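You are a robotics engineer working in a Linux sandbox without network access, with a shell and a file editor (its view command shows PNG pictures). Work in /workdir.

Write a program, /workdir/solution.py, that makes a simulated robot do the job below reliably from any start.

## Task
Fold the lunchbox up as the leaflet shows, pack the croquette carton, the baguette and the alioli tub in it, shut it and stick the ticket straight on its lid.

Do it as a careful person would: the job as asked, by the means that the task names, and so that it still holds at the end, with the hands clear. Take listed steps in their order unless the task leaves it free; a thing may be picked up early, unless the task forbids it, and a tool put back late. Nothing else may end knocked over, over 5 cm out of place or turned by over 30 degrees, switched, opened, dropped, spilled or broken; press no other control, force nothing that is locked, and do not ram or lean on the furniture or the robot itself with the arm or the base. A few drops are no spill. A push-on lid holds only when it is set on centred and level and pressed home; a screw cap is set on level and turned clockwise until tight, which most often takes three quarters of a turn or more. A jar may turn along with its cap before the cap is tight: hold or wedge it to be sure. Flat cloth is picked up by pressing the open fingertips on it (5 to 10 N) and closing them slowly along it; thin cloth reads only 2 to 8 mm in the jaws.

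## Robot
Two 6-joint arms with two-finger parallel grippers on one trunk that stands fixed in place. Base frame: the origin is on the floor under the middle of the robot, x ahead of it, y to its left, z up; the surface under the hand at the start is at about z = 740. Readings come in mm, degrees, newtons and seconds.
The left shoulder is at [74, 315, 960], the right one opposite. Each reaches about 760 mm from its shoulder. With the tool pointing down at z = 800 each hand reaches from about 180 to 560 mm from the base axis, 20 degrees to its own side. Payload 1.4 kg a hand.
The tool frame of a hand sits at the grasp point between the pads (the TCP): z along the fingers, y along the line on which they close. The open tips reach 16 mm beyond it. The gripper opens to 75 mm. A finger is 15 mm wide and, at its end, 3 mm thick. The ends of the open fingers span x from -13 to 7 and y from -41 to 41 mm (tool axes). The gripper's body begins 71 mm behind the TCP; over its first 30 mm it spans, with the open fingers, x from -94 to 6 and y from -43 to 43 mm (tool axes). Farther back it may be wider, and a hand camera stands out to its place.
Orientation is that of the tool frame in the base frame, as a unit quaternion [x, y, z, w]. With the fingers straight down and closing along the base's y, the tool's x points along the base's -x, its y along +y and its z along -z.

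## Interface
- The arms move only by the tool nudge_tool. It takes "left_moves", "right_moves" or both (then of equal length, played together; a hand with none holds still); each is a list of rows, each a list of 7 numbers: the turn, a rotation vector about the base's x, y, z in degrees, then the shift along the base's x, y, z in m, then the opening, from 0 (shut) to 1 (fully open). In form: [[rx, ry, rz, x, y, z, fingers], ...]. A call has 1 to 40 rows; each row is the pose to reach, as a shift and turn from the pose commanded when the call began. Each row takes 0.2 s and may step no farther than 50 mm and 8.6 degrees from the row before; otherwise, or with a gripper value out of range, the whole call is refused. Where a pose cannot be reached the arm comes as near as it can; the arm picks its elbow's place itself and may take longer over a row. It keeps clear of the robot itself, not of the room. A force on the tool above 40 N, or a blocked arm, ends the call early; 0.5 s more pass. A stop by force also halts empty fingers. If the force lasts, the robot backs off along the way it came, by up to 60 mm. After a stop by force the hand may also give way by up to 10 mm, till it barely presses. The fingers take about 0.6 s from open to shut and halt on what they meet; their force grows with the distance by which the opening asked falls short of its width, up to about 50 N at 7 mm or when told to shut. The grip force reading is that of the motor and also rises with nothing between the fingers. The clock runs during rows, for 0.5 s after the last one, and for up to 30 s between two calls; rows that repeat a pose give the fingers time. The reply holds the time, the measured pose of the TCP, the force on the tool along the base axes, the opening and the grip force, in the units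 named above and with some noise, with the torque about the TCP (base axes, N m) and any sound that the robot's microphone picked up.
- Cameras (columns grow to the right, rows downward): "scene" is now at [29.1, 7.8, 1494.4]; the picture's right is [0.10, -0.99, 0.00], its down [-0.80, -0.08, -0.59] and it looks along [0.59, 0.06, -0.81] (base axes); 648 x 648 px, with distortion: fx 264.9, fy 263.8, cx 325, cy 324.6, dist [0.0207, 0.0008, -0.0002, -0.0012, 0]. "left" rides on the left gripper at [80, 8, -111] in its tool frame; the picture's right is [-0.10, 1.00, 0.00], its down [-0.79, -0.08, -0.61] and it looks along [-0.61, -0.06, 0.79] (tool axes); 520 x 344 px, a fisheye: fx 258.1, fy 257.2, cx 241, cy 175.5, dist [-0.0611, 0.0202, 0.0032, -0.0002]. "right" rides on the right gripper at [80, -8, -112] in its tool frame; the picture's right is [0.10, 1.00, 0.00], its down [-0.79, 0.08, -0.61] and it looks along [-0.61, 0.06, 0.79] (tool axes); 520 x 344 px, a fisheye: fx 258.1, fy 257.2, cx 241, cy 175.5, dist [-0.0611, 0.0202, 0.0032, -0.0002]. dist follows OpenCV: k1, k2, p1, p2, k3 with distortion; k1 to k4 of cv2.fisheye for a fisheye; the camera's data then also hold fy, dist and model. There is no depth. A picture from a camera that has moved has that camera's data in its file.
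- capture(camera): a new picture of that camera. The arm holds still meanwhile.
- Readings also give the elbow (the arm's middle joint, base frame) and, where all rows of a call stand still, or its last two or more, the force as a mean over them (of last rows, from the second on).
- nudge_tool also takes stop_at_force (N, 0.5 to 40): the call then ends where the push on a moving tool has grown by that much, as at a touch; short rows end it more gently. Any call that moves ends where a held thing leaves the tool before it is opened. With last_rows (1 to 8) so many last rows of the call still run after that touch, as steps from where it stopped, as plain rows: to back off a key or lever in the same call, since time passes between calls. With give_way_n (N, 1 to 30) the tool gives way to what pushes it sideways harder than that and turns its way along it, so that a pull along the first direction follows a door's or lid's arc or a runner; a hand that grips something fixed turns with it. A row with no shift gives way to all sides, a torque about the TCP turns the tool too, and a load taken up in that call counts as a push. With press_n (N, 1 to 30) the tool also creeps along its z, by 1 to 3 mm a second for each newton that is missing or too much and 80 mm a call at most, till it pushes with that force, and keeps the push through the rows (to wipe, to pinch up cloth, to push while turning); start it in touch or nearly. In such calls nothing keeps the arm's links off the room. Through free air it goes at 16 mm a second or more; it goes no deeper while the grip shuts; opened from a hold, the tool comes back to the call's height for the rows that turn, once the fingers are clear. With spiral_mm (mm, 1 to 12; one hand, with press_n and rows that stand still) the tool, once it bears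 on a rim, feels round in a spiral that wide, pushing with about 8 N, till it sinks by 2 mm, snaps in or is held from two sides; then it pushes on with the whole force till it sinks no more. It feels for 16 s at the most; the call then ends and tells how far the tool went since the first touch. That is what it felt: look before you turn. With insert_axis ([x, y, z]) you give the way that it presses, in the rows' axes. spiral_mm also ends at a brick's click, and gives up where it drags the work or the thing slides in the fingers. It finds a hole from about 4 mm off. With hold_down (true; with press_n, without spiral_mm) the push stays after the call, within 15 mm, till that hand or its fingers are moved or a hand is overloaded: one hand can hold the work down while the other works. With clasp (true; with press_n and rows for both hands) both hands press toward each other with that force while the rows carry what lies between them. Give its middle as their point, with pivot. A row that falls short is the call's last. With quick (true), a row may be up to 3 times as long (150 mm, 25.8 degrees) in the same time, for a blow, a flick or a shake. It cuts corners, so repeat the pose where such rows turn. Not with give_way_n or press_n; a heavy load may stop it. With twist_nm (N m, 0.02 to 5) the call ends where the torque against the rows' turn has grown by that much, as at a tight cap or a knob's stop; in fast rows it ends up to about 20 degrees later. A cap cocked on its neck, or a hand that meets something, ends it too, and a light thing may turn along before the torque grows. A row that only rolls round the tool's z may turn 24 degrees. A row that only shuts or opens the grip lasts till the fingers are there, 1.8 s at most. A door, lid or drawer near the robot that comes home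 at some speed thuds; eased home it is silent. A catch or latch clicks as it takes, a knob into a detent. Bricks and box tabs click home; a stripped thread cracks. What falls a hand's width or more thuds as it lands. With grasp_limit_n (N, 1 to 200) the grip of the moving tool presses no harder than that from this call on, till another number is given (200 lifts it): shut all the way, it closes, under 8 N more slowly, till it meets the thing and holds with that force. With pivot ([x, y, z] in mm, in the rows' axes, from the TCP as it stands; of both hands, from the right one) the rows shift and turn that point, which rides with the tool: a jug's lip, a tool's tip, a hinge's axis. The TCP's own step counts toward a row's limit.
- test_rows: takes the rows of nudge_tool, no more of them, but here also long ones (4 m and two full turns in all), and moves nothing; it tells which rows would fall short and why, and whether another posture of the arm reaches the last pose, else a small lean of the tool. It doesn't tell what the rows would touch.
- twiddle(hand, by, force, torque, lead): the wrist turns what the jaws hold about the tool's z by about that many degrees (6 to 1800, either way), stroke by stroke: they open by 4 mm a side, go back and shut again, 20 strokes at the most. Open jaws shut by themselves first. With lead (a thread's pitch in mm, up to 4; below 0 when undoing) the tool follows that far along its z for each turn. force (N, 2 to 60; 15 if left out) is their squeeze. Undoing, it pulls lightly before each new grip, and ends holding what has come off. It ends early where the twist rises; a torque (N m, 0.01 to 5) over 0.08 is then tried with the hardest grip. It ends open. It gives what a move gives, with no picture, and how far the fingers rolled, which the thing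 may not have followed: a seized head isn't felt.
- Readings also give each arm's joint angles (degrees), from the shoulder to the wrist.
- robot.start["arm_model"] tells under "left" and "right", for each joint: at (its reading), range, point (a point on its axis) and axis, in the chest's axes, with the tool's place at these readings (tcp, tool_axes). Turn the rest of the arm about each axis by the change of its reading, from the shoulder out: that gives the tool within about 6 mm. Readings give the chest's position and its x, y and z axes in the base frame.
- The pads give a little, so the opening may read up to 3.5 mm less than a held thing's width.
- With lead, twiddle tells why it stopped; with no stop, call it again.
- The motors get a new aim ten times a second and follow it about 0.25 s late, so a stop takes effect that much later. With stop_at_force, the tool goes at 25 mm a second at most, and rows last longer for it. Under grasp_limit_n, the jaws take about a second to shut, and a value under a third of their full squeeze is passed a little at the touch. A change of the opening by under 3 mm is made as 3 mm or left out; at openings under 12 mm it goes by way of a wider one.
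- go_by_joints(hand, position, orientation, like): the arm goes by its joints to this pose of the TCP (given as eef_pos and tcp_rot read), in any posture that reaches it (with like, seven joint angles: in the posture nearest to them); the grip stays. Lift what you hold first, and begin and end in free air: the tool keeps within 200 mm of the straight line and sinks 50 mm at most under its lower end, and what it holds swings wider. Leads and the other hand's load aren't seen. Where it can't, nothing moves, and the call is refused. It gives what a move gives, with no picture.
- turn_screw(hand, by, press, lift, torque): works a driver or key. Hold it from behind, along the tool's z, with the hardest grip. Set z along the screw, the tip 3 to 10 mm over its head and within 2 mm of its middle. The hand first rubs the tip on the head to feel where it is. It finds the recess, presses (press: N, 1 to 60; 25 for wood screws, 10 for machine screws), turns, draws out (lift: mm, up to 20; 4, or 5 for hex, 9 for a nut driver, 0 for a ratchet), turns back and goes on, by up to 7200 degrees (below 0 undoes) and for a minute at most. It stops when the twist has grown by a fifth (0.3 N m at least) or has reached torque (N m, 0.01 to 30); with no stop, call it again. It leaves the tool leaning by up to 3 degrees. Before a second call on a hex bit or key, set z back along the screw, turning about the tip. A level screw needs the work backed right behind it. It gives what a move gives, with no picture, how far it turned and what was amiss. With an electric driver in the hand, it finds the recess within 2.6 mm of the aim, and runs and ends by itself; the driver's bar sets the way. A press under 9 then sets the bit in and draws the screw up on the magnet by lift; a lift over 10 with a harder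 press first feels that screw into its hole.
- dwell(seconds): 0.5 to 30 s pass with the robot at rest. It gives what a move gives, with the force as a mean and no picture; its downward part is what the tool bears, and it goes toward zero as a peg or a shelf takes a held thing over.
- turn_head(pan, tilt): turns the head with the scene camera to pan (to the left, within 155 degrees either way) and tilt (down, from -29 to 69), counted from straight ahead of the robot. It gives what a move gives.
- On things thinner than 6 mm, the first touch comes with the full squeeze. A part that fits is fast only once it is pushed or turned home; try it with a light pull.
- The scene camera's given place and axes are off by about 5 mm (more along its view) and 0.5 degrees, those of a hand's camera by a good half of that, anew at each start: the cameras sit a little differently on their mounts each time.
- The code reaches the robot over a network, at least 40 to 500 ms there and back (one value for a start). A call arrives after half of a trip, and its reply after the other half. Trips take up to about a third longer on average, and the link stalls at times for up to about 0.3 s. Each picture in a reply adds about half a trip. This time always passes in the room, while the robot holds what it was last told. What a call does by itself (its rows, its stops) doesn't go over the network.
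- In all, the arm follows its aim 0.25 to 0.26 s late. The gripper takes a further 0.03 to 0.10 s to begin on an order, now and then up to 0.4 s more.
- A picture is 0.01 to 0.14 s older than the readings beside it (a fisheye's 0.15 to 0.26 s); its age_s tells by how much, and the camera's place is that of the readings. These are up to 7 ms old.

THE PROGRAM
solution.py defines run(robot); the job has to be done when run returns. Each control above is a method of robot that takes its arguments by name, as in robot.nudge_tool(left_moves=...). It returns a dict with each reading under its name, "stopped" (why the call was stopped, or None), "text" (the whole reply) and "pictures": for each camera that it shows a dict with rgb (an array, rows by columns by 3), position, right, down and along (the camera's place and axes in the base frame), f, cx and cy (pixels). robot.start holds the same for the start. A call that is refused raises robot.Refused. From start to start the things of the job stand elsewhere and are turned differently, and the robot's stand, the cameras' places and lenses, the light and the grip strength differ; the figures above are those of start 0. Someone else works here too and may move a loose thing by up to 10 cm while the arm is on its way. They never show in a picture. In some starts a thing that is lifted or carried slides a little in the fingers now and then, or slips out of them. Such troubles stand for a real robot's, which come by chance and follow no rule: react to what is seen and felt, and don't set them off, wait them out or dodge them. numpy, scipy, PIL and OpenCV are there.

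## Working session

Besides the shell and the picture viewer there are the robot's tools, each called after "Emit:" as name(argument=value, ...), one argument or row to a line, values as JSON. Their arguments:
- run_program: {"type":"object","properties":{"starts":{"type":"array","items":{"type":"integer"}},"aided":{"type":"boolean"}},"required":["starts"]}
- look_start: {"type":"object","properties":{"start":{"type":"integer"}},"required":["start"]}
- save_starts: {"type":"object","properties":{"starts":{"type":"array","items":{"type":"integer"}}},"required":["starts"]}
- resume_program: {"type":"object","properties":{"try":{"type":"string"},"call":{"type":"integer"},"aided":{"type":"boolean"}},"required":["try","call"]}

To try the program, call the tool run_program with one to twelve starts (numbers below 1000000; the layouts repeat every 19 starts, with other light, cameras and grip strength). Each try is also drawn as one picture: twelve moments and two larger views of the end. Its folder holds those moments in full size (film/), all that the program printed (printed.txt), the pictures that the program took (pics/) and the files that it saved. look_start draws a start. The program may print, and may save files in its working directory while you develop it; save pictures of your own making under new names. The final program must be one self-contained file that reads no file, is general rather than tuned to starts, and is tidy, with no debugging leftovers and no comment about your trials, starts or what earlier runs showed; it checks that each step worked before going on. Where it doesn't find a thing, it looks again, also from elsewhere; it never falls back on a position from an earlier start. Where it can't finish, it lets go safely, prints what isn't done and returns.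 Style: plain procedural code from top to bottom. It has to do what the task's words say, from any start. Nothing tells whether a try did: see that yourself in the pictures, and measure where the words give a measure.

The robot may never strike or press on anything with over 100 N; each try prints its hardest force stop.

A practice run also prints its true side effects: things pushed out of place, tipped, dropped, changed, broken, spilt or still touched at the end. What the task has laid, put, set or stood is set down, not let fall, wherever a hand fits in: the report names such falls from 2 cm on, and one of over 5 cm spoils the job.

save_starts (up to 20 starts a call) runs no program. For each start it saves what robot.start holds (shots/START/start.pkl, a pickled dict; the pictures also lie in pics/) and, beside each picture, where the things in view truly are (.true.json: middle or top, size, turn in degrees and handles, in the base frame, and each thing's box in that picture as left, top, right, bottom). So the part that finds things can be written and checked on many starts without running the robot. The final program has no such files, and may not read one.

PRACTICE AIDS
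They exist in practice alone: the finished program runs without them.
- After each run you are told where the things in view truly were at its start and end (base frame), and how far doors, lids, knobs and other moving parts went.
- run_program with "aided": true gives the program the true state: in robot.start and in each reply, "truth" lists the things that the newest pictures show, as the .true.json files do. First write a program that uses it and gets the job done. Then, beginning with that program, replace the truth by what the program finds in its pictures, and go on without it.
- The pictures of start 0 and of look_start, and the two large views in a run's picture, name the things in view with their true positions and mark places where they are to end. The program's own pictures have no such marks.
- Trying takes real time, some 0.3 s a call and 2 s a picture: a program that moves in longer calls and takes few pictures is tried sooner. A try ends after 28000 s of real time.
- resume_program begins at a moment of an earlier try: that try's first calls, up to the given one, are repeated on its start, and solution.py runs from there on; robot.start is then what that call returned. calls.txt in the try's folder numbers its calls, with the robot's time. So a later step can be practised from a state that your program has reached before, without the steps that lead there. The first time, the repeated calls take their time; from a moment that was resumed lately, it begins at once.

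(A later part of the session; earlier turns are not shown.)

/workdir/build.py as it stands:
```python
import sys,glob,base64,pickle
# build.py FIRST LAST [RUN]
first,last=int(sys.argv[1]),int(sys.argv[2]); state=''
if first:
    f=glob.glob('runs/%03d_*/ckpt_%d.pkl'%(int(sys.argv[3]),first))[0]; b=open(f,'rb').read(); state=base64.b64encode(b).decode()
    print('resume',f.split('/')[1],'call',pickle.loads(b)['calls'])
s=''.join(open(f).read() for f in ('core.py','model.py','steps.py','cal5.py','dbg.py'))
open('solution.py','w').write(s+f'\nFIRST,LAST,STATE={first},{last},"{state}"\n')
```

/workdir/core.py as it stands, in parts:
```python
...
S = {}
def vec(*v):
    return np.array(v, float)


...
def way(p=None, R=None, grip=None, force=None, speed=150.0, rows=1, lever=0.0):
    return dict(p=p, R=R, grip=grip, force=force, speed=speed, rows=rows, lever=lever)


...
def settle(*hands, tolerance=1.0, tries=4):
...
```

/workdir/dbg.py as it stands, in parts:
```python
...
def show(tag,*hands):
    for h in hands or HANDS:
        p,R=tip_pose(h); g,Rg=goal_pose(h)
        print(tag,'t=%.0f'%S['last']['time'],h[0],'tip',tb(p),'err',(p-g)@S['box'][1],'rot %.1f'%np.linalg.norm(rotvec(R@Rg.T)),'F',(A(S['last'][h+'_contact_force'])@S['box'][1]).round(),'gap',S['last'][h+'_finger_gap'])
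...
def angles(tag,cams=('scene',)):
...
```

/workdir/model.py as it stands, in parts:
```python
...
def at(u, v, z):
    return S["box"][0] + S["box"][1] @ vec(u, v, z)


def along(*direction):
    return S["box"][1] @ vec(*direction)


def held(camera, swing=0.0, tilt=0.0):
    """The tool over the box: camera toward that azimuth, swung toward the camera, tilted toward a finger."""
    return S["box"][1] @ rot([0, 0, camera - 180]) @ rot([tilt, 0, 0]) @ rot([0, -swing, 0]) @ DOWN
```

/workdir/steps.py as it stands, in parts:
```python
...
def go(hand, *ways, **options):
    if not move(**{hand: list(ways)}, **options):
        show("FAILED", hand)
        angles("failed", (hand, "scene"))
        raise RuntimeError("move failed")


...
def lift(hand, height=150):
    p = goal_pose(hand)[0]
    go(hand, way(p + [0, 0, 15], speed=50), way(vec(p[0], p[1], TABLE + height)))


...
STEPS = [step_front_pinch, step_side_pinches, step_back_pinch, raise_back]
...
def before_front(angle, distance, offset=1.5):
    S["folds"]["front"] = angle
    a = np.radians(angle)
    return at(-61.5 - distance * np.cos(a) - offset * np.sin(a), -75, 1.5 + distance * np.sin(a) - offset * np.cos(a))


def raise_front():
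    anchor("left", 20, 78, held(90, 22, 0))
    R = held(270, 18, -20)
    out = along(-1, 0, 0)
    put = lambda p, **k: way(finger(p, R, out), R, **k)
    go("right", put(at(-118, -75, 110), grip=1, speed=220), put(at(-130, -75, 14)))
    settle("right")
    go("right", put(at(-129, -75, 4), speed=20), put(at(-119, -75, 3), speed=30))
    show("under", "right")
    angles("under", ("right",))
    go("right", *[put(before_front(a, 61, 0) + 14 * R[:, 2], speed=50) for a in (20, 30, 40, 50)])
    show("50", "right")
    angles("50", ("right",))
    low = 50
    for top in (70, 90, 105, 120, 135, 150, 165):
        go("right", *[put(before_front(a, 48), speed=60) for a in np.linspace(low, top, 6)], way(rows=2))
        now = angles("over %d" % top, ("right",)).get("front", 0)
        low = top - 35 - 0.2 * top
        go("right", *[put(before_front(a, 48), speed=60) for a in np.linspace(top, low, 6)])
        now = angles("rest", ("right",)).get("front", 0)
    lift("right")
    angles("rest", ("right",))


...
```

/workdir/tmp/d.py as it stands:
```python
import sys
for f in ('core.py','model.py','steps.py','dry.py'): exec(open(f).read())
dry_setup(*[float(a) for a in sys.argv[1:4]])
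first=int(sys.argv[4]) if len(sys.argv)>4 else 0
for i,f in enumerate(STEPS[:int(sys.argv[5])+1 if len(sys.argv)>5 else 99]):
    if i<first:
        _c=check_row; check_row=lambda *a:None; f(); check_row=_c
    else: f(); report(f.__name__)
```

```bash
cd /workdir && cat tmp/lay.py; python3 tmp/lay.py; ls -la tmp/*.png
```

```text
exec(open('lib0.py').read()); exec(open('boxm.py').read())
import pickle,json
ims=[]
for s in range(19):
    d=pickle.load(open(f'shots/{s}/start.pkl','rb')); c=d['pictures']['scene']
    T={}
    for cam in ('scene','left','right'):
        for t in json.load(open(f'shots/{s}/pics/000_{cam}.true.json'))['things']: T[t['name']]=t
    k=3.2
    X,Y=np.meshgrid(np.arange(900,60,-k),np.arange(620,-620,-k),indexing='ij')
    uv=proj(c,np.c_[X.ravel(),Y.ravel(),0*X.ravel()+740]).astype(np.float32)
    im=cv2.remap(c['rgb'],uv[:,0].reshape(X.shape),uv[:,1].reshape(X.shape),cv2.INTER_LINEAR)[...,::-1].copy()
    px=lambda P:np.c_[(620-P[:,1])/k,(900-P[:,0])/k].astype(np.int32)
    b=T['lunchbox']; R=rv([0,0,b['yaw']+90])
    for P in PANELS.values(): cv2.polylines(im,[px(P['poly']@R.T+b['centre'])],1,(255,0,0))
    for n in ('croquette carton','baguette','alioli tub','ticket'):
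        if n in T:
            t=T[n]; a,bb=t['size'][:2]; Q=A([[a,bb,0],[a,-bb,0],[-a,-bb,0],[-a,bb,0]])/2@rv([0,0,t['yaw']]).T+t['centre']
            cv2.polylines(im,[px(Q)],1,(0,0,255))
    for x in (200,400,600,800): cv2.line(im,(0,int((900-x)/k)),(6,int((900-x)/k)),(0,0,0))
    cv2.putText(im,'%d: %d,%d,%d'%(s,*b['centre'][:2],b['yaw']+90),(4,16),0,0.55,(0,0,0),2); ims.append(im)
ims.append(ims[0]*0)
cv2.imwrite('tmp/a.png',np.vstack([np.hstack(ims[i:i+4]) for i in range(0,20,4)]))
-rw-r--r-- 1 agent agent 2810774 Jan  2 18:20 tmp/a.png
-rw-r--r-- 1 agent agent 2309331 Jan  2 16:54 tmp/all0.png
-rw-r--r-- 1 agent agent 1331592 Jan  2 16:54 tmp/all1.png
-rw-r--r-- 1 agent agent  759877 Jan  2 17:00 tmp/b.png
```

View /workdir/tmp/a.png

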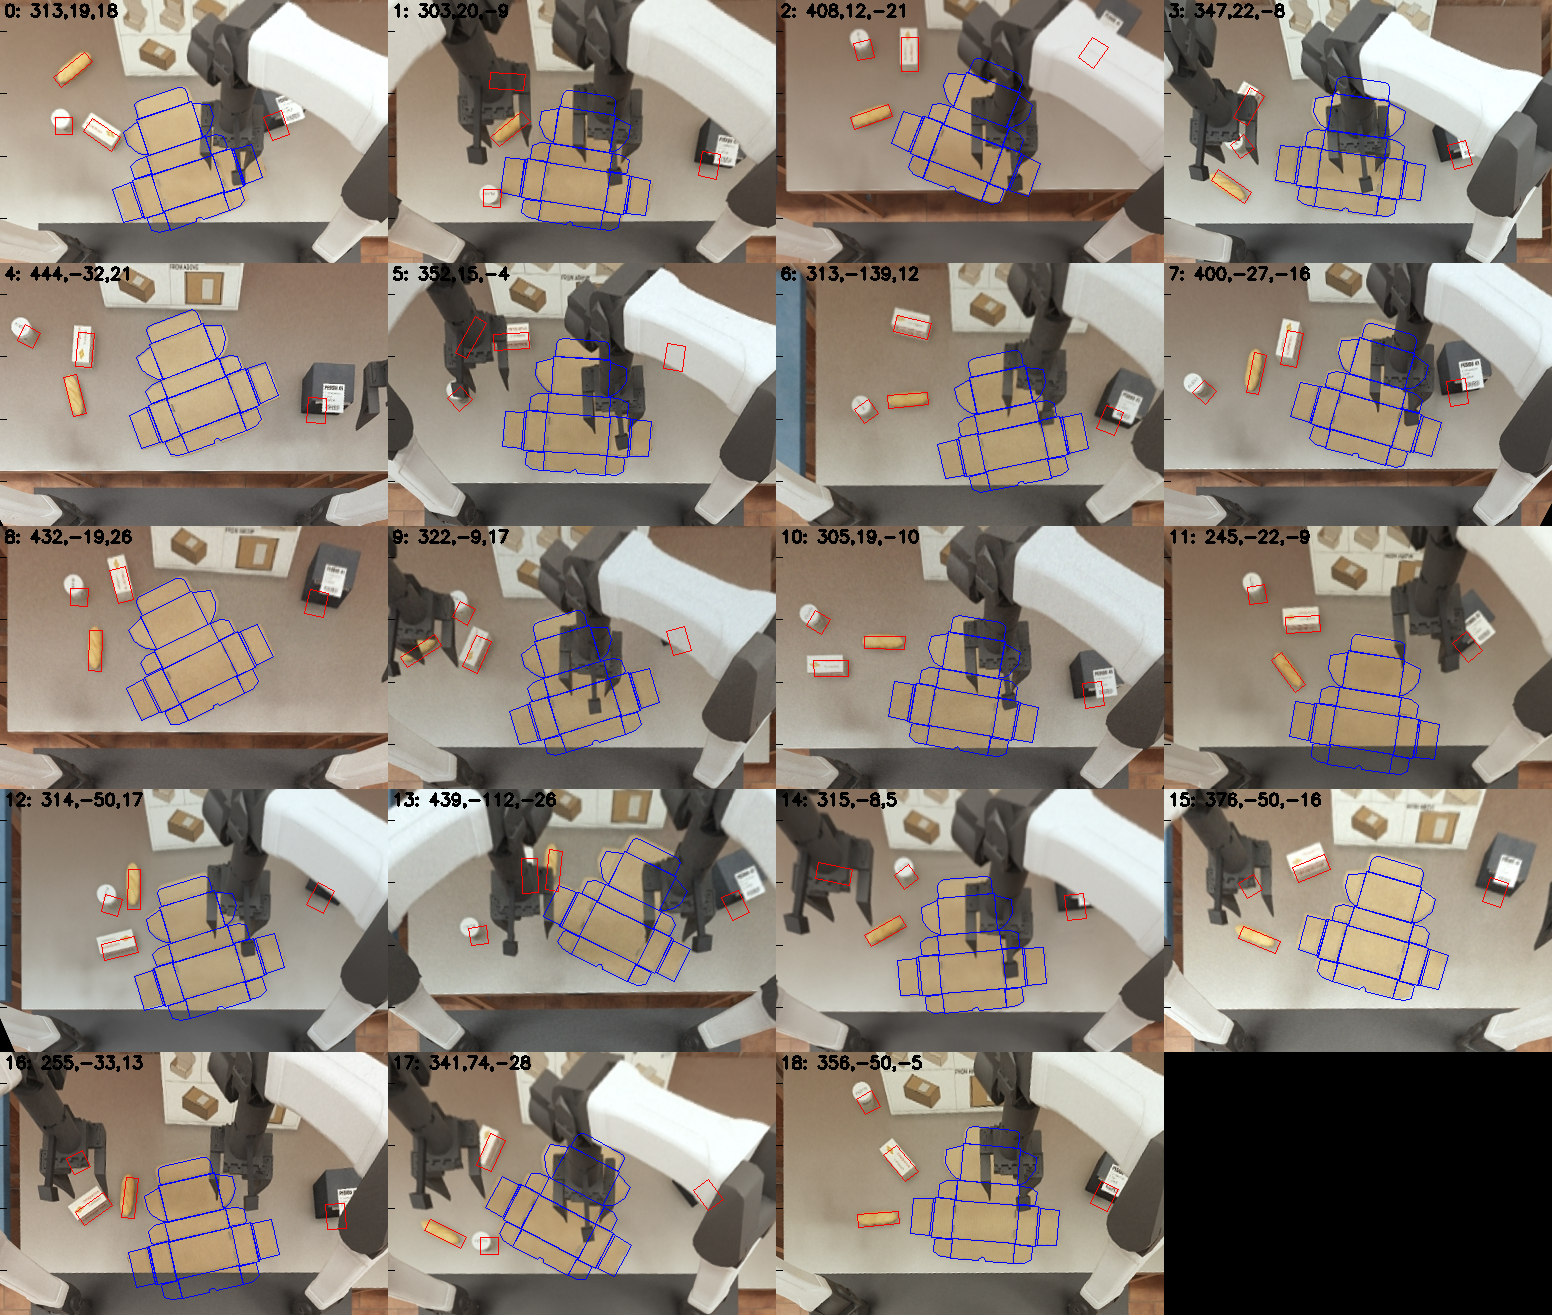

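```bash
cd /workdir && sed -i 's/R = held(270, 18, -20)/R = held(270, 18, -4)/' steps.py && python3 tmp/d.py 360 7 -3.4 2 2 && python3 build.py 2 2 14
```

```text
== raise_front t=124 l:[ 22  21  92  24  70 -61]..[ 30  37 109  63  98  13] r:[ -2 -10 106   7  79 -50]..[ 50  33 134  64  88  -8]
     right front 0 finger [-82. -75.   6.]
     both HANDS -3 rail rail
resume 014_start5 call 35
```

Emit:
resume_program(
  try="014_start5",
  call=35,
  aided=true,
)

```text
start 5: the program ran to its end; ended at 111 s after 45 calls; force stops 0; side effects: menu box is still touched; picture: runs/018_start5/film.png
truly, at the start (base frame, mm): lunchbox middle [352.0, 15.0, 741.0], turned -94.0 degrees; croquette carton middle [649.0, 225.0, 756.0], turned -86.0 degrees; lunchbox inside top [356.0, 14.0, 743.0], turned -94.0 degrees; baguette middle [661.0, 354.0, 755.0], turned 151.0 degrees; alioli tub middle [465.0, 390.0, 762.0], turned 42.0 degrees; ticket middle [598.0, -298.0, 815.0], turned -98.0 degrees; lunchbox left inner wall middle [365.0, 218.0, 741.0], turned to 0.0 degrees (shut 90.0, open 0.0); lunchbox right front ear middle [252.0, -107.0, 741.0], turned to -0.0 degrees (shut 90.0, open 0.0); lunchbox left wall top middle [363.0, 184.0, 741.0], turned to 0.0 degrees (shut 90.0, open 0.0); lunchbox left outer wall middle [361.0, 149.0, 741.0], turned to 0.0 degrees (shut 90.0, open 0.0); lunchbox front wall middle [260.0, 21.0, 741.0], turned to 0.0 degrees (shut 90.0, open 0.0); lunchbox right outer wall middle [343.0, -120.0, 741.0], turned to 0.0 degrees (shut 90.0, open 0.0); lunchbox right wall top middle [341.0, -155.0, 741.0], turned to 0.0 degrees (shut 90.0, open 0.0); lunchbox left back ear middle [452.0, 136.0, 741.0], turned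 to 0.0 degrees (shut 90.0, open 0.0); lunchbox left front ear middle [269.0, 148.0, 741.0], turned to -0.0 degrees (shut 90.0, open 0.0); lunchbox right inner wall middle [339.0, -189.0, 741.0], turned to 0.0 degrees (shut 90.0, open 0.0)
truly, at the end (base frame, mm): lunchbox middle [361.0, 7.0, 741.0], turned -93.0 degrees; croquette carton middle [649.0, 225.0, 756.0], turned -86.0 degrees; lunchbox inside top [365.0, 6.0, 743.0], turned -93.0 degrees; baguette middle [661.0, 354.0, 755.0], turned 151.0 degrees; alioli tub middle [465.0, 390.0, 762.0], turned 42.0 degrees; ticket middle [598.0, -298.0, 815.0], turned -98.0 degrees; lunchbox left outer wall middle [368.0, 141.0, 742.0], turned to 0.2 degrees (shut 90.0, open 0.0); lunchbox left wall top middle [370.0, 176.0, 742.0], turned to 1.2 degrees (shut 90.0, open 0.0); lunchbox left back ear middle [459.0, 129.0, 742.0], turned to 0.1 degrees (shut 90.0, open 0.0); lunchbox left front ear middle [276.0, 138.0, 747.0], turned to 0.0 degrees (shut 90.0, open 0.0); lunchbox left inner wall middle [371.0, 208.0, 754.0], turned to 21.0 degrees (shut 90.0, open 0.0); lunchbox back wall middle [454.0, 2.0, 741.0], turned to -0.0 degrees (shut 90.0, open 0.0); lunchbox front wall middle [269.0, 11.0, 747.0], turned to 10.0 degrees (shut 90.0, open 0.0); lunchbox left lid wing middle [552.0, 113.0, 742.0], turned to 0.2 degrees (shut 90.0, open 0.0); lunchbox right outer wall middle [355.0, -128.0, 741.0], turned to -0.0 degrees (shut 90.0, open 0.0); lunchbox right front ear middle [264.0, -116.0, 747.0], turned to 0.0 degrees (shut 90.0, open 0.0)
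truly, parts that move: lunchbox left inner wall turns from 90 (shut) to 0 (open) degrees: 0 at the start, 0 to 21 on the way, 21 at the end; lunchbox right front ear turns from 90 (shut) to 0 (open) degrees: -0 at the start, -0 to -0 on the way, 0 at the end; lunchbox left wall top turns from 90 (shut) to 0 (open) degrees: 0 at the start, 0 to 1.2 on the way, 1.2 at the end; lunchbox left outer wall turns from 90 (shut) to 0 (open) degrees: 0 at the start, 0 to 0.2 on the way, 0.2 at the end; lunchbox front wall turns from 90 (shut) to 0 (open) degrees: 0 at the start, 0 to 14.4 on the way, 10 at the end; lunchbox right outer wall turns from 90 (shut) to 0 (open) degrees: 0 at the start, 0 to 0 on the way, -0 at the end; lunchbox right wall top turns from 90 (shut) to 0 (open) degrees: 0 at the start, 0 to 0.4 on the way, 0.4 at the end; lunchbox left back ear turns from 90 (shut) to 0 (open) degrees: 0 at the start, 0 to 0.1 on the way, 0.1 at the end
===== 2 raise_front call 35
  ## at #36 [360.2   7.   -3.4]  front=12 LI=21 LT=1 RI=21
anchor t=66 l tip [13.4 82.4  3. ] err [-6.6  4.4  0. ] rot 1.5 F [-1.  0. 25.] gap 0.0
under t=75 r tip [-91.1 -80.8   3.8] err [-9.5 -5.8 -1.8] rot 2.3 F [-2. -3.  2.] gap 75.0
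  ## under #47 [360.2   7.   -3.4]  front=12 LI=21 LT=1
50 t=77 r tip [-74.6 -75.3  32.7] err [-12.2  -4.6  -4.9] rot 3.0 F [ 0. -0. -2.] gap 75.0
  ## 50 #49 [361.2   6.6  -2.7]  front=14 LI=21 LT=1
  ## over 70 #51 [361.2   6.6  -2.7]  front=14 LI=21 LT=1
  ## rest #53 [361.2   6.6  -2.7]  front=10 LI=21 LT=1
  ## over 90 #55 [361.2   6.6  -2.7]  front=10 LI=21 LT=1
  ## rest #57 [361.2   6.6  -2.7]  front=10 LI=21 LT=1
  ## over 105 #59 [361.2   6.6  -2.7]  front=10 LI=21 LT=1
  ## rest #61 [361.2   6.6  -2.7]  front=10 LI=21 LT=1
  ## over 120 #63 [361.1   6.7  -2.8]  LI=21 LT=1
  ## rest #65 [361.2   6.6  -2.7]  front=10 LI=21 LT=1
  ## over 135 #67 [361.1   6.7  -2.8]  LI=21 LT=1
  ## rest #69 [361.2   6.6  -2.7]  front=10 LI=21 LT=1
  ## over 150 #71 [361.1   6.7  -2.8]  LI=21 LT=1
  ## rest #73 [361.2   6.6  -2.7]  front=10 LI=21 LT=1
  ## over 165 #75 [361.1   6.7  -2.8]  LI=21 LT=1
  ## rest #77 [361.2   6.6  -2.7]  front=10 LI=21 LT=1
  ## rest #79 [361.2   6.6  -2.7]  front=10 LI=21 LT=1
  ## at #80 [361.2   6.6  -2.7]  front=10 LI=21 LT=1
```

```bash
cd /workdir && python3 - <<'E'
s=open('steps.py').read()
a=s.index('    go("right", put(at(-129, -75, 4)'); b=s.index('    show("50", "right")')
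s=s[:a]+'''    go("right", put(at(-128, -75, 3), speed=20), put(at(-123, -75, 3), speed=30), way(force=along(9, 0, 0), rows=3))
    show("under", "right")
    angles("under", ("right",))
    go("right", *[put(before_front(a, 63, 0) + 12 * R[:, 2], speed=40, force=along(9 - a / 15, 0, 3)) for a in (15, 20, 30, 40, 50, 60)])
'''+s[b:]
s=s.replace('''    low = 50
    for top in (70, 90,''','''    low = 60
    for top in (75, 90,''').replace('put(before_front(a, 48), speed=60) for a in np.linspace(low, top, 6)], way(rows=2))','put(before_front(a, 48), speed=60, force=5 * along(np.sin(np.radians(a)), 0, np.cos(np.radians(a)))) for a in np.linspace(low, top, 6)])\n        show("over", "right")').replace('low = top - 35 - 0.2 * top','low = max(45, top - 35 - 0.2 * top)')
open('steps.py','w').write(s)
E
python3 tmp/d.py 360 7 -3.4 2 2 && python3 build.py 2 2 14
```

```text
== raise_front t=122 l:[ 22  21  92  24  70 -61]..[ 30  37 109  63  98  13] r:[ -2 -10 106   7  79 -50]..[ 50  33 134  64  88  -8]
     right front 0 finger [-38. -75.  50.]
     both HANDS -2 rail rail
resume 014_start5 call 35
```

Emit:
resume_program(
  try="014_start5",
  call=35,
  aided=true,
)

```text
start 5: the program ran to its end; ended at 111 s after 45 calls; force stops 0; side effects: menu box is still touched; picture: runs/019_start5/film.png
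truly, at the start (base frame, mm): lunchbox middle [352.0, 15.0, 741.0], turned -94.0 degrees; croquette carton middle [649.0, 225.0, 756.0], turned -86.0 degrees; lunchbox inside top [356.0, 14.0, 743.0], turned -94.0 degrees; baguette middle [661.0, 354.0, 755.0], turned 151.0 degrees; alioli tub middle [465.0, 390.0, 762.0], turned 42.0 degrees; ticket middle [598.0, -298.0, 815.0], turned -98.0 degrees; lunchbox left inner wall middle [365.0, 218.0, 741.0], turned to 0.0 degrees (shut 90.0, open 0.0); lunchbox right front ear middle [252.0, -107.0, 741.0], turned to -0.0 degrees (shut 90.0, open 0.0); lunchbox left wall top middle [363.0, 184.0, 741.0], turned to 0.0 degrees (shut 90.0, open 0.0); lunchbox left outer wall middle [361.0, 149.0, 741.0], turned to 0.0 degrees (shut 90.0, open 0.0); lunchbox front wall middle [260.0, 21.0, 741.0], turned to 0.0 degrees (shut 90.0, open 0.0); lunchbox right outer wall middle [343.0, -120.0, 741.0], turned to 0.0 degrees (shut 90.0, open 0.0); lunchbox right wall top middle [341.0, -155.0, 741.0], turned to 0.0 degrees (shut 90.0, open 0.0); lunchbox left back ear middle [452.0, 136.0, 741.0], turned to 0.0 degrees (shut 90.0, open 0.0); lunchbox left front ear middle [269.0, 148.0, 741.0], turned to -0.0 degrees (shut 90.0, open 0.0); lunchbox right inner wall middle [339.0, -189.0, 741.0], turned to 0.0 degrees (shut 90.0, open 0.0)
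truly, at the end (base frame, mm): lunchbox middle [380.0, 3.0, 741.0], turned -84.0 degrees; croquette carton middle [649.0, 225.0, 756.0], turned -86.0 degrees; lunchbox inside top [384.0, 4.0, 743.0], turned -84.0 degrees; baguette middle [661.0, 354.0, 755.0], turned 151.0 degrees; alioli tub middle [465.0, 390.0, 762.0], turned 42.0 degrees; ticket middle [598.0, -298.0, 815.0], turned -98.0 degrees; lunchbox left outer wall middle [365.0, 137.0, 742.0], turned to 0.1 degrees (shut 90.0, open 0.0); lunchbox left wall top middle [362.0, 172.0, 742.0], turned to 1.1 degrees (shut 90.0, open 0.0); lunchbox left back ear middle [457.0, 140.0, 742.0], turned to 0.1 degrees (shut 90.0, open 0.0); lunchbox left front ear middle [277.0, 120.0, 753.0], turned to 0.0 degrees (shut 90.0, open 0.0); lunchbox left inner wall middle [358.0, 204.0, 753.0], turned to 21.0 degrees (shut 90.0, open 0.0); lunchbox back wall middle [472.0, 13.0, 741.0], turned to 0.0 degrees (shut 90.0, open 0.0); lunchbox front wall middle [290.0, -6.0, 754.0], turned to 22.6 degrees (shut 90.0, open 0.0); lunchbox right front ear middle [305.0, -133.0, 753.0], turned to 0.0 degrees (shut 90.0, open 0.0); lunchbox left lid wing middle [552.0, 138.0, 742.0], turned to 0.2 degrees (shut 90.0, open 0.0); lunchbox right outer wall middle [394.0, -131.0, 741.0], turned to -0.0 degrees (shut 90.0, open 0.0)
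truly, parts that move: lunchbox left inner wall turns from 90 (shut) to 0 (open) degrees: 0 at the start, 0 to 21 on the way, 21 at the end; lunchbox right front ear turns from 90 (shut) to 0 (open) degrees: -0 at the start, -0 to -0 on the way, 0 at the end; lunchbox left wall top turns from 90 (shut) to 0 (open) degrees: 0 at the start, 0 to 1.2 on the way, 1.1 at the end; lunchbox left outer wall turns from 90 (shut) to 0 (open) degrees: 0 at the start, 0 to 0.2 on the way, 0.1 at the end; lunchbox front wall turns from 90 (shut) to 0 (open) degrees: 0 at the start, 0 to 49.3 on the way, 22.6 at the end; lunchbox right outer wall turns from 90 (shut) to 0 (open) degrees: 0 at the start, 0 to 0 on the way, -0 at the end; lunchbox right wall top turns from 90 (shut) to 0 (open) degrees: 0 at the start, 0 to 0.4 on the way, 0.4 at the end; lunchbox left back ear turns from 90 (shut) to 0 (open) degrees: 0 at the start, 0 to 0.1 on the way, 0.1 at the end
===== 2 raise_front call 35
  ## at #36 [360.2   7.   -3.4]  front=12 LI=21 LT=1 RI=21
anchor t=66 l tip [11.4 83.4  2.6] err [-8.6  5.4 -0.4] rot 1.9 F [-0. -0. 25.] gap 0.0
under t=75 r tip [-72.3 -82.3   9.4] err [13.3 -7.3  3.8] rot 3.4 F [-6. -1. -0.] gap 75.0
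  ## under #47 [366.2   6.4  -0.6]  front=13 LI=21 LT=1
50 t=78 r tip [-46.4 -80.3  46.7] err [ 8.4 -9.  -0.6] rot 3.2 F [-4. -2. -5.] gap 75.0
  ## 50 #49 [372.6   5.    2.6]  front=45 LI=21 LT=1
over t=80 r tip [-32.6 -86.   48.5] err [  5.4 -11.   -1.6] rot 2.9 F [-7. -4. -0.] gap 75.0
  ## over 75 #51 [379.6   3.2   5.9]  front=49 LI=21 LT=1
  ## rest #53 [380.    3.2   6.1]  front=23 LI=21 LT=1
over t=84 r tip [  8.6 -61.7  62.2] err [34.2 13.3 10.1] rot 7.7 F [-3. -2.  1.] gap 75.0
  ## over 90 #55 [380.    3.2   6.1]  front=23 LI=21 LT=1
  ## rest #57 [380.    3.2   6.1]  front=23 LI=21 LT=1
over t=88 r tip [ 19.3 -68.   59.7] err [32.4  7.   8.8] rot 7.2 F [-3. -2.  0.] gap 75.0
  ## over 105 #59 [380.    3.2   6.1]  front=23 LI=21 LT=1
  ## rest #61 [380.    3.2   6.1]  front=23 LI=21 LT=1
over t=92 r tip [ 28.4 -69.2  50.6] err [29.8  5.8  4.2] rot 6.7 F [-1. -3.  0.] gap 75.0
  ## over 120 #63 [380.    3.2   6.1]  front=23 LI=21 LT=1
  ## rest #65 [380.    3.2   6.1]  front=23 LI=21 LT=1
over t=98 r tip [ 32.6 -73.7  38.9] err [23.8  1.3 -0.2] rot 5.1 F [-2. -1.  0.] gap 75.0
  ## over 135 #67 [380.    3.1   6.1]  LI=21 LT=1
  ## rest #69 [380.    3.2   6.1]  front=23 LI=21 LT=1
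over t=103 r tip [ 32.2 -80.7  23.2] err [15.5 -5.7 -6.2] rot 3.7 F [-4. -3.  1.] gap 75.0
  ## over 150 #71 [380.    3.1   6.1]  LI=21 LT=1
  ## rest #73 [380.    3.2   6.1]  front=23 LI=21 LT=1
over t=107 r tip [ 26.9 -83.6   9.8] err [ 5.  -8.6 -8.2] rot 2.5 F [-3. -1.  1.] gap 75.0
  ## over 165 #75 [380.    3.1   6. ]  front=23 LI=21 LT=1
  ## rest #77 [380.    3.2   6.1]  front=23 LI=21 LT=1
  ## rest #79 [380.    3.2   6.1]  front=23 LI=21 LT=1
  ## at #80 [380.    3.2   6.1]  front=23 LI=21 LT=1
```

```bash
cd /workdir
cat >> steps.py <<'E'


def ratchet_test():
    hand, inner, outward, camera, d = "right", (-54, -45), along(-1, 0, 0), 270, 7.5
    sign = np.sign(outward @ held(camera)[:, 1])

    def pose(tilt, gap):
        R = held(camera, 0, sign * tilt)
        return at(*inner, 3) + sign * gap / 2 * R[:, 1], R

    def pressed(tilt, gap, grip=None, press=20, **k):
        return way(*pose(tilt, gap), grip=grip, force=vec(0, 0, -press), lever=-sign * gap / 2, **k)

    p, R = pose(1, 75)
    go(hand, way(p + [0, 0, 110], R, 1, speed=220), way(p + [0, 0, 12], speed=100))
    settle(hand)
    go(hand, way(p, speed=15), pressed(1, 75, rows=4))
    rest = S["folds"]["front"]
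    for cycle in range(5):
        reach = d + 63 * np.cos(np.radians(rest)) + 1
        go(hand, pressed(1, reach, reach / 75, rows=3), pressed(1, reach, 0, rows=4), grasp_limit_n=9)
        gap = reach if S.get("dry") else S["last"][hand + "_finger_gap"] + 2
        show("shut", hand)
        angles("shut", (hand,))
        if gap < reach - 6:
            go(hand, pressed(1, 8, 0, rows=5), grasp_limit_n=20)
            show("shut", hand)
            angles("shut", (hand,))
            gap = S["last"][hand + "_finger_gap"] + 2
        h = np.sqrt(max(0, 63 ** 2 - (gap - d) ** 2))
        gap_at = lambda t: max(4, d * np.cos(np.radians(t)) + np.sqrt(max(0, 63 ** 2 - (h + d * np.sin(np.radians(t))) ** 2)))
        go(hand, *[pressed(t, gap_at(t)) for t in (4, 8, 12, 16, 20)])
        show("20", hand)
        angles("20", (hand,))
        go(hand, *[pressed(t, gap_at(t)) for t in (25, 30, 35, 39)], grasp_limit_n=7 if gap > 30 else 25)
        show("39", hand)
        angles("39", (hand,))
        g = gap_at(39)
        go(hand, *[pressed(t, g) for t in (30, 20)], *[pressed(20 - 19 * k, g + (75 - g) * k, (g + (75 - g) * k) / 75) for k in (0.25, 0.5, 0.75, 1)], pressed(1, 75, rows=2))
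        show("open", hand)
        rest = angles("rest", (hand,)).get("front", rest + 15)
        if rest > 80:
            break
    lift(hand)


STEPS[2] = ratchet_test
E
python3 tmp/d.py 360 7 -3.4 2 2 && python3 build.py 2 2 14
```

```text
== ratchet_test t=123 r:[ -1  -7  52  36  63 -53]..[ 56  72 116  86  90  -7]
     right front 1 finger [-88. -45.   4.]
resume 014_start5 call 35
```

Emit:
resume_program(
  try="014_start5",
  call=35,
  aided=true,
)

```text
start 5: the program ran to its end; ended at 119 s after 57 calls; force stops 0; side effects: none; picture: runs/020_start5/film.png
truly, at the start (base frame, mm): lunchbox middle [352.0, 15.0, 741.0], turned -94.0 degrees; croquette carton middle [649.0, 225.0, 756.0], turned -86.0 degrees; lunchbox inside top [356.0, 14.0, 743.0], turned -94.0 degrees; baguette middle [661.0, 354.0, 755.0], turned 151.0 degrees; alioli tub middle [465.0, 390.0, 762.0], turned 42.0 degrees; ticket middle [598.0, -298.0, 815.0], turned -98.0 degrees; lunchbox left inner wall middle [365.0, 218.0, 741.0], turned to 0.0 degrees (shut 90.0, open 0.0); lunchbox right front ear middle [252.0, -107.0, 741.0], turned to -0.0 degrees (shut 90.0, open 0.0); lunchbox left wall top middle [363.0, 184.0, 741.0], turned to 0.0 degrees (shut 90.0, open 0.0); lunchbox left outer wall middle [361.0, 149.0, 741.0], turned to 0.0 degrees (shut 90.0, open 0.0); lunchbox front wall middle [260.0, 21.0, 741.0], turned to 0.0 degrees (shut 90.0, open 0.0); lunchbox right outer wall middle [343.0, -120.0, 741.0], turned to 0.0 degrees (shut 90.0, open 0.0); lunchbox right wall top middle [341.0, -155.0, 741.0], turned to 0.0 degrees (shut 90.0, open 0.0); lunchbox left back ear middle [452.0, 136.0, 741.0], turned to 0.0 degrees (shut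 90.0, open 0.0); lunchbox left front ear middle [269.0, 148.0, 741.0], turned to -0.0 degrees (shut 90.0, open 0.0); lunchbox right inner wall middle [339.0, -189.0, 741.0], turned to 0.0 degrees (shut 90.0, open 0.0)
truly, at the end (base frame, mm): lunchbox middle [359.0, 7.0, 742.0], turned -94.0 degrees; croquette carton middle [649.0, 225.0, 756.0], turned -86.0 degrees; lunchbox inside top [363.0, 7.0, 743.0], turned -94.0 degrees; baguette middle [661.0, 354.0, 755.0], turned 151.0 degrees; alioli tub middle [465.0, 390.0, 762.0], turned 42.0 degrees; ticket middle [598.0, -298.0, 815.0], turned -98.0 degrees; lunchbox left inner wall middle [374.0, 209.0, 753.0], turned to 20.9 degrees (shut 90.0, open 0.0); lunchbox left wall top middle [371.0, 177.0, 742.0], turned to 1.0 degrees (shut 90.0, open 0.0); lunchbox front wall middle [269.0, 14.0, 754.0], turned to 23.5 degrees (shut 90.0, open 0.0); lunchbox left outer wall middle [369.0, 142.0, 742.0], turned to 0.1 degrees (shut 90.0, open 0.0); lunchbox right front ear middle [260.0, -113.0, 754.0], turned to 0.0 degrees (shut 90.0, open 0.0); lunchbox left front ear middle [279.0, 141.0, 754.0], turned to 0.0 degrees (shut 90.0, open 0.0); lunchbox left back ear middle [460.0, 128.0, 742.0], turned to 0.1 degrees (shut 90.0, open 0.0); lunchbox right outer wall middle [349.0, -127.0, 742.0], turned to 0.2 degrees (shut 90.0, open 0.0); lunchbox right wall top middle [346.0, -162.0, 742.0], turned to 0.4 degrees (shut 90.0, open 0.0); lunchbox right inner wall middle [344.0, -194.0, 753.0], turned to 20.7 degrees (shut 90.0, open 0.0)
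truly, parts that move: lunchbox left inner wall turns from 90 (shut) to 0 (open) degrees: 0 at the start, 0 to 21 on the way, 20.9 at the end; lunchbox right front ear turns from 90 (shut) to 0 (open) degrees: -0 at the start, -0 to -0 on the way, 0 at the end; lunchbox left wall top turns from 90 (shut) to 0 (open) degrees: 0 at the start, 0 to 1.2 on the way, 1 at the end; lunchbox left outer wall turns from 90 (shut) to 0 (open) degrees: 0 at the start, 0 to 0.2 on the way, 0.1 at the end; lunchbox front wall turns from 90 (shut) to 0 (open) degrees: 0 at the start, 0 to 59 on the way, 23.5 at the end; lunchbox right outer wall turns from 90 (shut) to 0 (open) degrees: 0 at the start, 0 to 0.3 on the way, 0.2 at the end; lunchbox right wall top turns from 90 (shut) to 0 (open) degrees: 0 at the start, 0 to 0.4 on the way, 0.4 at the end; lunchbox left back ear turns from 90 (shut) to 0 (open) degrees: 0 at the start, 0 to 0.1 on the way, 0.1 at the end

open t=86 r tip [-104.   -47.6    3.2] err [-12.5  -2.6  -0.5] rot 3.5 F [-1.  1. 24.] gap 74.7
  ## rest #60 [361.3   7.   -3.7]  front=19 LI=21 LT=1 RI=21
shut t=88 r tip [-96.4 -48.5   1.6] err [-8.4 -3.5 -2. ] rot 2.3 F [ 1.  1. 24.] gap 58.5
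  ## shut #62 [360.2   7.   -3.9]  front=18 LI=21 LT=1 RI=21
shut t=90 r tip [-91.7 -50.1   5.1] err [-33.7  -5.1   2. ] rot 7.0 F [-8. -0. 24.] gap 58.2
  ## shut #64 [360.4   7.   -3.7]  front=24 LI=21 LT=1 RI=21
20 t=92 r tip [-90.2 -48.2  12.7] err [-8.9 -3.2 -0.2] rot 2.2 F [-3. -1. 20.] gap 58.2
  ## 20 #66 [360.4   7.   -3.7]  front=38 LI=21 LT=1 RI=21
39 t=94 r tip [-82.7 -48.8  20.6] err [-7.3 -3.8  0.3] rot 2.2 F [-4. -2. 21.] gap 58.2
  ## 39 #68 [360.4   7.   -3.7]  front=56 LI=21 LT=1 RI=21
open t=96 r tip [-104.9  -49.4    3.2] err [-13.4  -4.4  -0.4] rot 3.3 F [-1. -0. 23.] gap 74.7
  ## rest #70 [360.3   7.   -3.7]  front=21 LI=21 LT=1 RI=21
shut t=98 r tip [-96.4 -50.    1.7] err [-8.8 -5.  -1.9] rot 2.2 F [-0.  0. 23.] gap 57.9
  ## shut #72 [359.4   7.2  -4.2]  front=20 LI=21 LT=1 RI=21
shut t=100 r tip [-92.4 -52.4   4.9] err [-34.4  -7.4   1.8] rot 6.9 F [-7. -1. 24.] gap 57.9
  ## shut #74 [359.4   7.2  -4.2]  front=26 LI=21 LT=1 RI=21
20 t=102 r tip [-90.6 -50.6  12.3] err [-9.5 -5.6 -0.5] rot 2.3 F [-4. -2. 20.] gap 57.6
  ## 20 #76 [359.4   7.2  -4.2]  front=40 LI=21 LT=1 RI=21
39 t=104 r tip [-83.4 -51.2  20.5] err [-8.1 -6.2  0.3] rot 2.8 F [-5. -3. 21.] gap 57.3
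  ## 39 #78 [359.4   7.2  -4.2]  front=59 LI=21 LT=1 RI=21
open t=106 r tip [-106.1  -51.3    3.1] err [-14.6  -6.3  -0.5] rot 3.8 F [-0. -0. 25.] gap 74.7
  ## rest #80 [359.3   7.1  -4.2]  front=20 LI=21 LT=1 RI=21
shut t=108 r tip [-97.9 -51.2   1.9] err [-10.   -6.2  -1.7] rot 2.5 F [ 0. -0. 25.] gap 57.9
  ## shut #82 [358.6   7.2  -4.2]  front=20 LI=21 LT=1 RI=21
shut t=110 r tip [-93.4 -53.8   5.3] err [-35.4  -8.8   2.2] rot 7.9 F [-7.  0. 26.] gap 57.9
  ## shut #84 [358.6   7.2  -4.2]  front=26 LI=21 LT=1 RI=21
20 t=112 r tip [-92.  -51.7  12.8] err [-10.9  -6.7  -0. ] rot 2.9 F [-4. -3. 20.] gap 57.9
  ## 20 #86 [358.6   7.2  -4.2]  front=40 LI=21 LT=1 RI=21
39 t=114 r tip [-84.2 -52.4  21.2] err [-8.9 -7.4  0.9] rot 3.4 F [-4. -2. 21.] gap 57.6
  ## 39 #88 [358.6   7.2  -4.2]  front=59 LI=21 LT=1 RI=21
open t=116 r tip [-106.6  -52.2    3.7] err [-15.1  -7.2   0. ] rot 4.3 F [-1. -2. 25.] gap 74.7
  ## rest #90 [358.6   7.1  -4.2]  front=24 LI=21 LT=1 RI=21
  ## at #92 [358.6   7.1  -4.2]  front=24 LI=21 LT=1 RI=21
```

```bash
cd /workdir && head -30 runs/020_start5/printed.txt; ls runs/020_start5 runs/020_start5/film; cat runs/020_start5/calls.txt | tail -20
```

```text
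===== 2 ratchet_test call 35
  ## at #36 [360.2   7.   -3.4]  front=12 LI=21 LT=1 RI=21
shut t=69 r tip [-93.1 -47.4   0.9] err [-4.  -2.4 -2.7] rot 0.6 F [-2. -0. 24.] gap 66.6
  ## shut #44 [360.    7.   -3.4]  front=12 LI=21 LT=1 RI=21
20 t=72 r tip [-89.1 -47.9  12.8] err [-3.4 -2.9 -1.7] rot 1.4 F [-1. -0. 21.] gap 62.7
  ## 20 #46 [360.2   7.2  -3.3]  front=34 LI=21 LT=1 RI=21
39 t=74 r tip [-82.  -47.7  21. ] err [-2.6 -2.7 -2.6] rot 1.3 F [-4. -2. 19.] gap 58.8
  ## 39 #48 [362.    7.2  -3.3]  front=50 LI=21 LT=1 RI=21
open t=76 r tip [-102.8  -47.4    3. ] err [-11.3  -2.4  -0.7] rot 3.2 F [-2.  0. 25.] gap 74.7
  ## rest #50 [362.1   7.1  -3.3]  front=17 LI=21 LT=1 RI=21
shut t=79 r tip [-96.4 -47.9   1.2] err [-8.1 -2.9 -2.4] rot 2.0 F [-0.  1. 26.] gap 58.8
  ## shut #52 [361.    7.   -3.5]  front=16 LI=21 LT=1 RI=21
shut t=81 r tip [-91.2 -49.9   4.8] err [-33.2  -4.9   1.7] rot 6.6 F [-7. -2. 26.] gap 58.5
  ## shut #54 [361.    7.   -3.5]  front=22 LI=21 LT=1 RI=21
20 t=82 r tip [-90.  -48.3  12.5] err [-8.6 -3.3 -0.4] rot 2.0 F [-4. -1. 21.] gap 57.9
  ## 20 #56 [361.2   7.   -3.7]  front=36 LI=21 LT=1 RI=21
39 t=84 r tip [-81.8 -48.3  20.6] err [-6.3 -3.3  0.2] rot 1.9 F [-5. -2. 20.] gap 57.9
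  ## 39 #58 [361.4   7.   -3.7]  front=55 LI=21 LT=1 RI=21
open t=86 r tip [-104.   -47.6    3.2] err [-12.5  -2.6  -0.5] rot 3.5 F [-1.  1. 24.] gap 74.7
  ## rest #60 [361.3   7.   -3.7]  front=19 LI=21 LT=1 RI=21
shut t=88 r tip [-96.4 -48.5   1.6] err [-8.4 -3.5 -2. ] rot 2.3 F [ 1.  1. 24.] gap 58.5
  ## shut #62 [360.2   7.   -3.9]  front=18 LI=21 LT=1 RI=21
shut t=90 r tip [-91.7 -50.1   5.1] err [-33.7  -5.1   2. ] rot 7.0 F [-8. -0. 24.] gap 58.2
  ## shut #64 [360.4   7.   -3.7]  front=24 LI=21 LT=1 RI=21
20 t=92 r tip [-90.2 -48.2  12.7] err [-8.9 -3.2 -0.2] rot 2.2 F [-3. -1. 20.] gap 58.2
  ## 20 #66 [360.4   7.   -3.7]  front=38 LI=21 LT=1 RI=21
39 t=94 r tip [-82.7 -48.8  20.6] err [-7.3 -3.8  0.3] rot 2.2 F [-4. -2. 21.] gap 58.2
  ## 39 #68 [360.4   7.   -3.7]  front=56 LI=21 LT=1 RI=21
open t=96 r tip [-104.9  -49.4    3.2] err [-13.4  -4.4  -0.4] rot 3.3 F [-1. -0. 23.] gap 74.7
  ## rest #70 [360.3   7.   -3.7]  front=21 LI=21 LT=1 RI=21
runs/020_start5:
calls.txt
ckpt_3.pkl
film
film.png
pics
printed.txt
solution.py

runs/020_start5/film:
00_58s.png
01_58s.png
02_63s.png
03_76s.png
04_82s.png
05_89s.png
06_94s.png
07_100s.png
08_106s.png
09_119s.png
10_119s.png
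11_119s.png
73 100.2 s nudge_tool
74 100.2 s capture
75 101.9 s nudge_tool
76 101.9 s capture
77 103.5 s nudge_tool
78 103.5 s capture
79 106.2 s nudge_tool
80 106.2 s capture
81 108.3 s nudge_tool
82 108.3 s capture
83 110.2 s nudge_tool
84 110.3 s capture
85 112.0 s nudge_tool
86 112.1 s capture
87 113.5 s nudge_tool
88 113.6 s capture
89 116.3 s nudge_tool
90 116.3 s capture
91 118.6 s nudge_tool
92 118.7 s capture
```

```bash
cd /workdir
python3 - <<'E'
s=open('steps.py').read()
s=s[:s.index('def ratchet_test')]
s+='''def handover_test():
    outward, d = along(-1, 0, 0), 7.5
    place = {"right": ((-54, -72), 270, 18), "left": ((-54, 78), 90, 22)}

    def pose(hand, tilt, gap):
        inner, camera, swing = place[hand]
        sign = np.sign(outward @ held(camera)[:, 1])
        R = held(camera, swing, sign * tilt)
        return at(*inner, 4) + sign * gap / 2 * R[:, 1], R, sign

    def pressed(hand, tilt, gap, grip=None, press=20, **k):
        p, R, sign = pose(hand, tilt, gap)
        return way(p, R, grip=grip, force=vec(0, 0, -press), lever=-sign * gap / 2, **k)

    def land(hand):
        p, R, _ = pose(hand, 1, 75)
        go(hand, way(p + [0, 0, 110], R, 1, speed=220), way(p + [0, 0, 12], speed=100))
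        settle(hand)
        go(hand, way(p, speed=15), pressed(hand, 1, 75, rows=4))

    land("right")
    go("right", pressed("right", 1, 68, 0, rows=6), grasp_limit_n=9)
    go("right", *[pressed("right", t, 68 - t / 6) for t in (4, 8, 12, 16, 20)])
    go("right", *[pressed("right", t, 68 - t / 6) for t in (25, 30, 35, 39)], grasp_limit_n=7)
    angles("39", ("right",))
    land("left")
    go("left", pressed("left", 1, 47, 47 / 75, rows=3), pressed("left", 1, 40, 0, rows=4), grasp_limit_n=15)
    show("shut", "left")
    angles("taken", ("left",))
    p, R, _ = pose("right", 39, 75)
    go("right", way(p, R, grip=1, rows=4), way(p + along(-15, 0, 15)), way(p + along(-15, -120, 110), pose("right", 5, 75)[1]))
    for top in (0, 15, 30, 39):
        go("left", pressed("left", 1, 8, 0, rows=6), grasp_limit_n=30)
        show("shut", "left")
        angles("90", ("left",))
        if top:
            go("left", pressed("left", top, 6))
            show("top", "left")
            angles("top", ("left",))
            go("left", pressed("left", 1, 6))
        go("left", *[pressed("left", 1, g, g / 75) for g in (20, 35, 50, 62, 70, 70)])
        show("open", "left")
        angles("rest", ("left",))
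        S["robot"].dwell(seconds=5)
        angles("rest", ("left",))
        go("left", *[pressed("left", 1, g, g / 75) for g in (55, 40, 25)])
    lift("left")


STEPS[2] = handover_test
'''
open('steps.py','w').write(s)
s=open('dry.py').read()
s+="    S['robot']=types.SimpleNamespace(dwell=lambda **k:None)\n"
open('dry.py','w').write(s)
E
python3 tmp/d.py 360 7 -3.4 2 2 && python3 build.py 2 2 14
```

```text
== handover_test t=133 r:[ -3  -9  89  12  52 -58]..[ 48  51 130  64  88  -8] l:[ 23   5  82  10  54 -67]..[ 40  58 135  69  98  13]
     left base 8 finger [-56.  78.   6.]
     left front 0 finger [-87.  78.   5.]
     right base 3 finger [-79. -72.  24.]
     right front 5 finger [-91. -72.   5.]
     both HANDS -3 rail rail
resume 014_start5 call 35
```

Emit:
resume_program(
  try="014_start5",
  call=35,
  aided=true,
)

```text
start 5: the program crashed; ended at 68 s after 9 calls; force stops 0; side effects: menu box is still touched; picture: runs/021_start5/film.png
truly, at the start (base frame, mm): lunchbox middle [352.0, 15.0, 741.0], turned -94.0 degrees; croquette carton middle [649.0, 225.0, 756.0], turned -86.0 degrees; lunchbox inside top [356.0, 14.0, 743.0], turned -94.0 degrees; baguette middle [661.0, 354.0, 755.0], turned 151.0 degrees; alioli tub middle [465.0, 390.0, 762.0], turned 42.0 degrees; ticket middle [598.0, -298.0, 815.0], turned -98.0 degrees; lunchbox left inner wall middle [365.0, 218.0, 741.0], turned to 0.0 degrees (shut 90.0, open 0.0); lunchbox right front ear middle [252.0, -107.0, 741.0], turned to -0.0 degrees (shut 90.0, open 0.0); lunchbox left wall top middle [363.0, 184.0, 741.0], turned to 0.0 degrees (shut 90.0, open 0.0); lunchbox left outer wall middle [361.0, 149.0, 741.0], turned to 0.0 degrees (shut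 90.0, open 0.0); lunchbox front wall middle [260.0, 21.0, 741.0], turned to 0.0 degrees (shut 90.0, open 0.0); lunchbox right outer wall middle [343.0, -120.0, 741.0], turned to 0.0 degrees (shut 90.0, open 0.0); lunchbox right wall top middle [341.0, -155.0, 741.0], turned to 0.0 degrees (shut 90.0, open 0.0); lunchbox left back ear middle [452.0, 136.0, 741.0], turned to 0.0 degrees (shut 90.0, open 0.0); lunchbox left front ear middle [269.0, 148.0, 741.0], turned to -0.0 degrees (shut 90.0, open 0.0); lunchbox right inner wall middle [339.0, -189.0, 741.0], turned to 0.0 degrees (shut 90.0, open 0.0)
truly, at the end (base frame, mm): lunchbox middle [360.0, 7.0, 742.0], turned -93.0 degrees; croquette carton middle [649.0, 225.0, 756.0], turned -86.0 degrees; lunchbox inside top [364.0, 7.0, 743.0], turned -93.0 degrees; baguette middle [661.0, 354.0, 755.0], turned 151.0 degrees; alioli tub middle [465.0, 390.0, 762.0], turned 42.0 degrees; ticket middle [598.0, -298.0, 815.0], turned -98.0 degrees; lunchbox right front ear middle [262.0, -115.0, 748.0], turned to 0.0 degrees (shut 90.0, open 0.0); lunchbox front wall middle [268.0, 12.0, 748.0], turned to 12.2 degrees (shut 90.0, open 0.0); lunchbox right outer wall middle [352.0, -128.0, 742.0], turned to 0.0 degrees (shut 90.0, open 0.0); lunchbox right wall top middle [350.0, -163.0, 742.0], turned to 0.4 degrees (shut 90.0, open 0.0); lunchbox left inner wall middle [372.0, 208.0, 754.0], turned to 21.0 degrees (shut 90.0, open 0.0); lunchbox right inner wall middle [348.0, -195.0, 753.0], turned to 20.7 degrees (shut 90.0, open 0.0); lunchbox left wall top middle [370.0, 177.0, 742.0], turned to 1.2 degrees (shut 90.0, open 0.0); lunchbox left outer wall middle [368.0, 142.0, 742.0], turned to 0.2 degrees (shut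 90.0, open 0.0); lunchbox left front ear middle [277.0, 140.0, 748.0], turned to 0.0 degrees (shut 90.0, open 0.0); lunchbox right back ear middle [444.0, -126.0, 742.0], turned to 0.0 degrees (shut 90.0, open 0.0)
truly, parts that move: lunchbox left inner wall turns from 90 (shut) to 0 (open) degrees: 0 at the start, 0 to 21 on the way, 21 at the end; lunchbox right front ear turns from 90 (shut) to 0 (open) degrees: -0 at the start, -0 to -0 on the way, 0 at the end; lunchbox left wall top turns from 90 (shut) to 0 (open) degrees: 0 at the start, 0 to 1.2 on the way, 1.2 at the end; lunchbox left outer wall turns from 90 (shut) to 0 (open) degrees: 0 at the start, 0 to 0.2 on the way, 0.2 at the end; lunchbox front wall turns from 90 (shut) to 0 (open) degrees: 0 at the start, 0 to 12.2 on the way, 12.2 at the end; lunchbox right outer wall turns from 90 (shut) to 0 (open) degrees: 0 at the start, 0 to 0 on the way, 0 at the end; lunchbox right wall top turns from 90 (shut) to 0 (open) degrees: 0 at the start, 0 to 0.4 on the way, 0.4 at the end; lunchbox left back ear turns from 90 (shut) to 0 (open) degrees: 0 at the start, 0 to 0.1 on the way, 0.1 at the end
===== 2 handover_test call 35
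  ## at #36 [360.2   7.   -3.4]  front=12 LI=21 LT=1 RI=21
   >> 67.4 right hand out of reach, approached as far as the arm can: row 7 (row 7: the arm would meet the robot's body; short by 15.0 mm and 3.0 degrees)
FAILED t=67 r tip [-97.3 -77.    4. ] err [0. 0. 0.] rot 0.0 F [-1. -0. 16.] gap 75.0
  ## failed #44 [360.1   7.1  -3.3]  front=12 LI=21 LT=1 RI=21
Traceback (most recent call last):
  File "solution.py", line 533, in run
    STEPS[i]()
    ~~~~~~~~^^
  File "solution.py", line 451, in handover_test
    land("right")
    ~~~~^^^^^^^^^
  File "solution.py", line 449, in land
    go(hand, way(p, speed=15), pressed(hand, 1, 75, rows=4))
    ~~^^^^^^^^^^^^^^^^^^^^^^^^^^^^^^^^^^^^^^^^^^^^^^^^^^^^^^
  File "solution.py", line 293, in go
    raise RuntimeError("move failed")
RuntimeError: move failed
```

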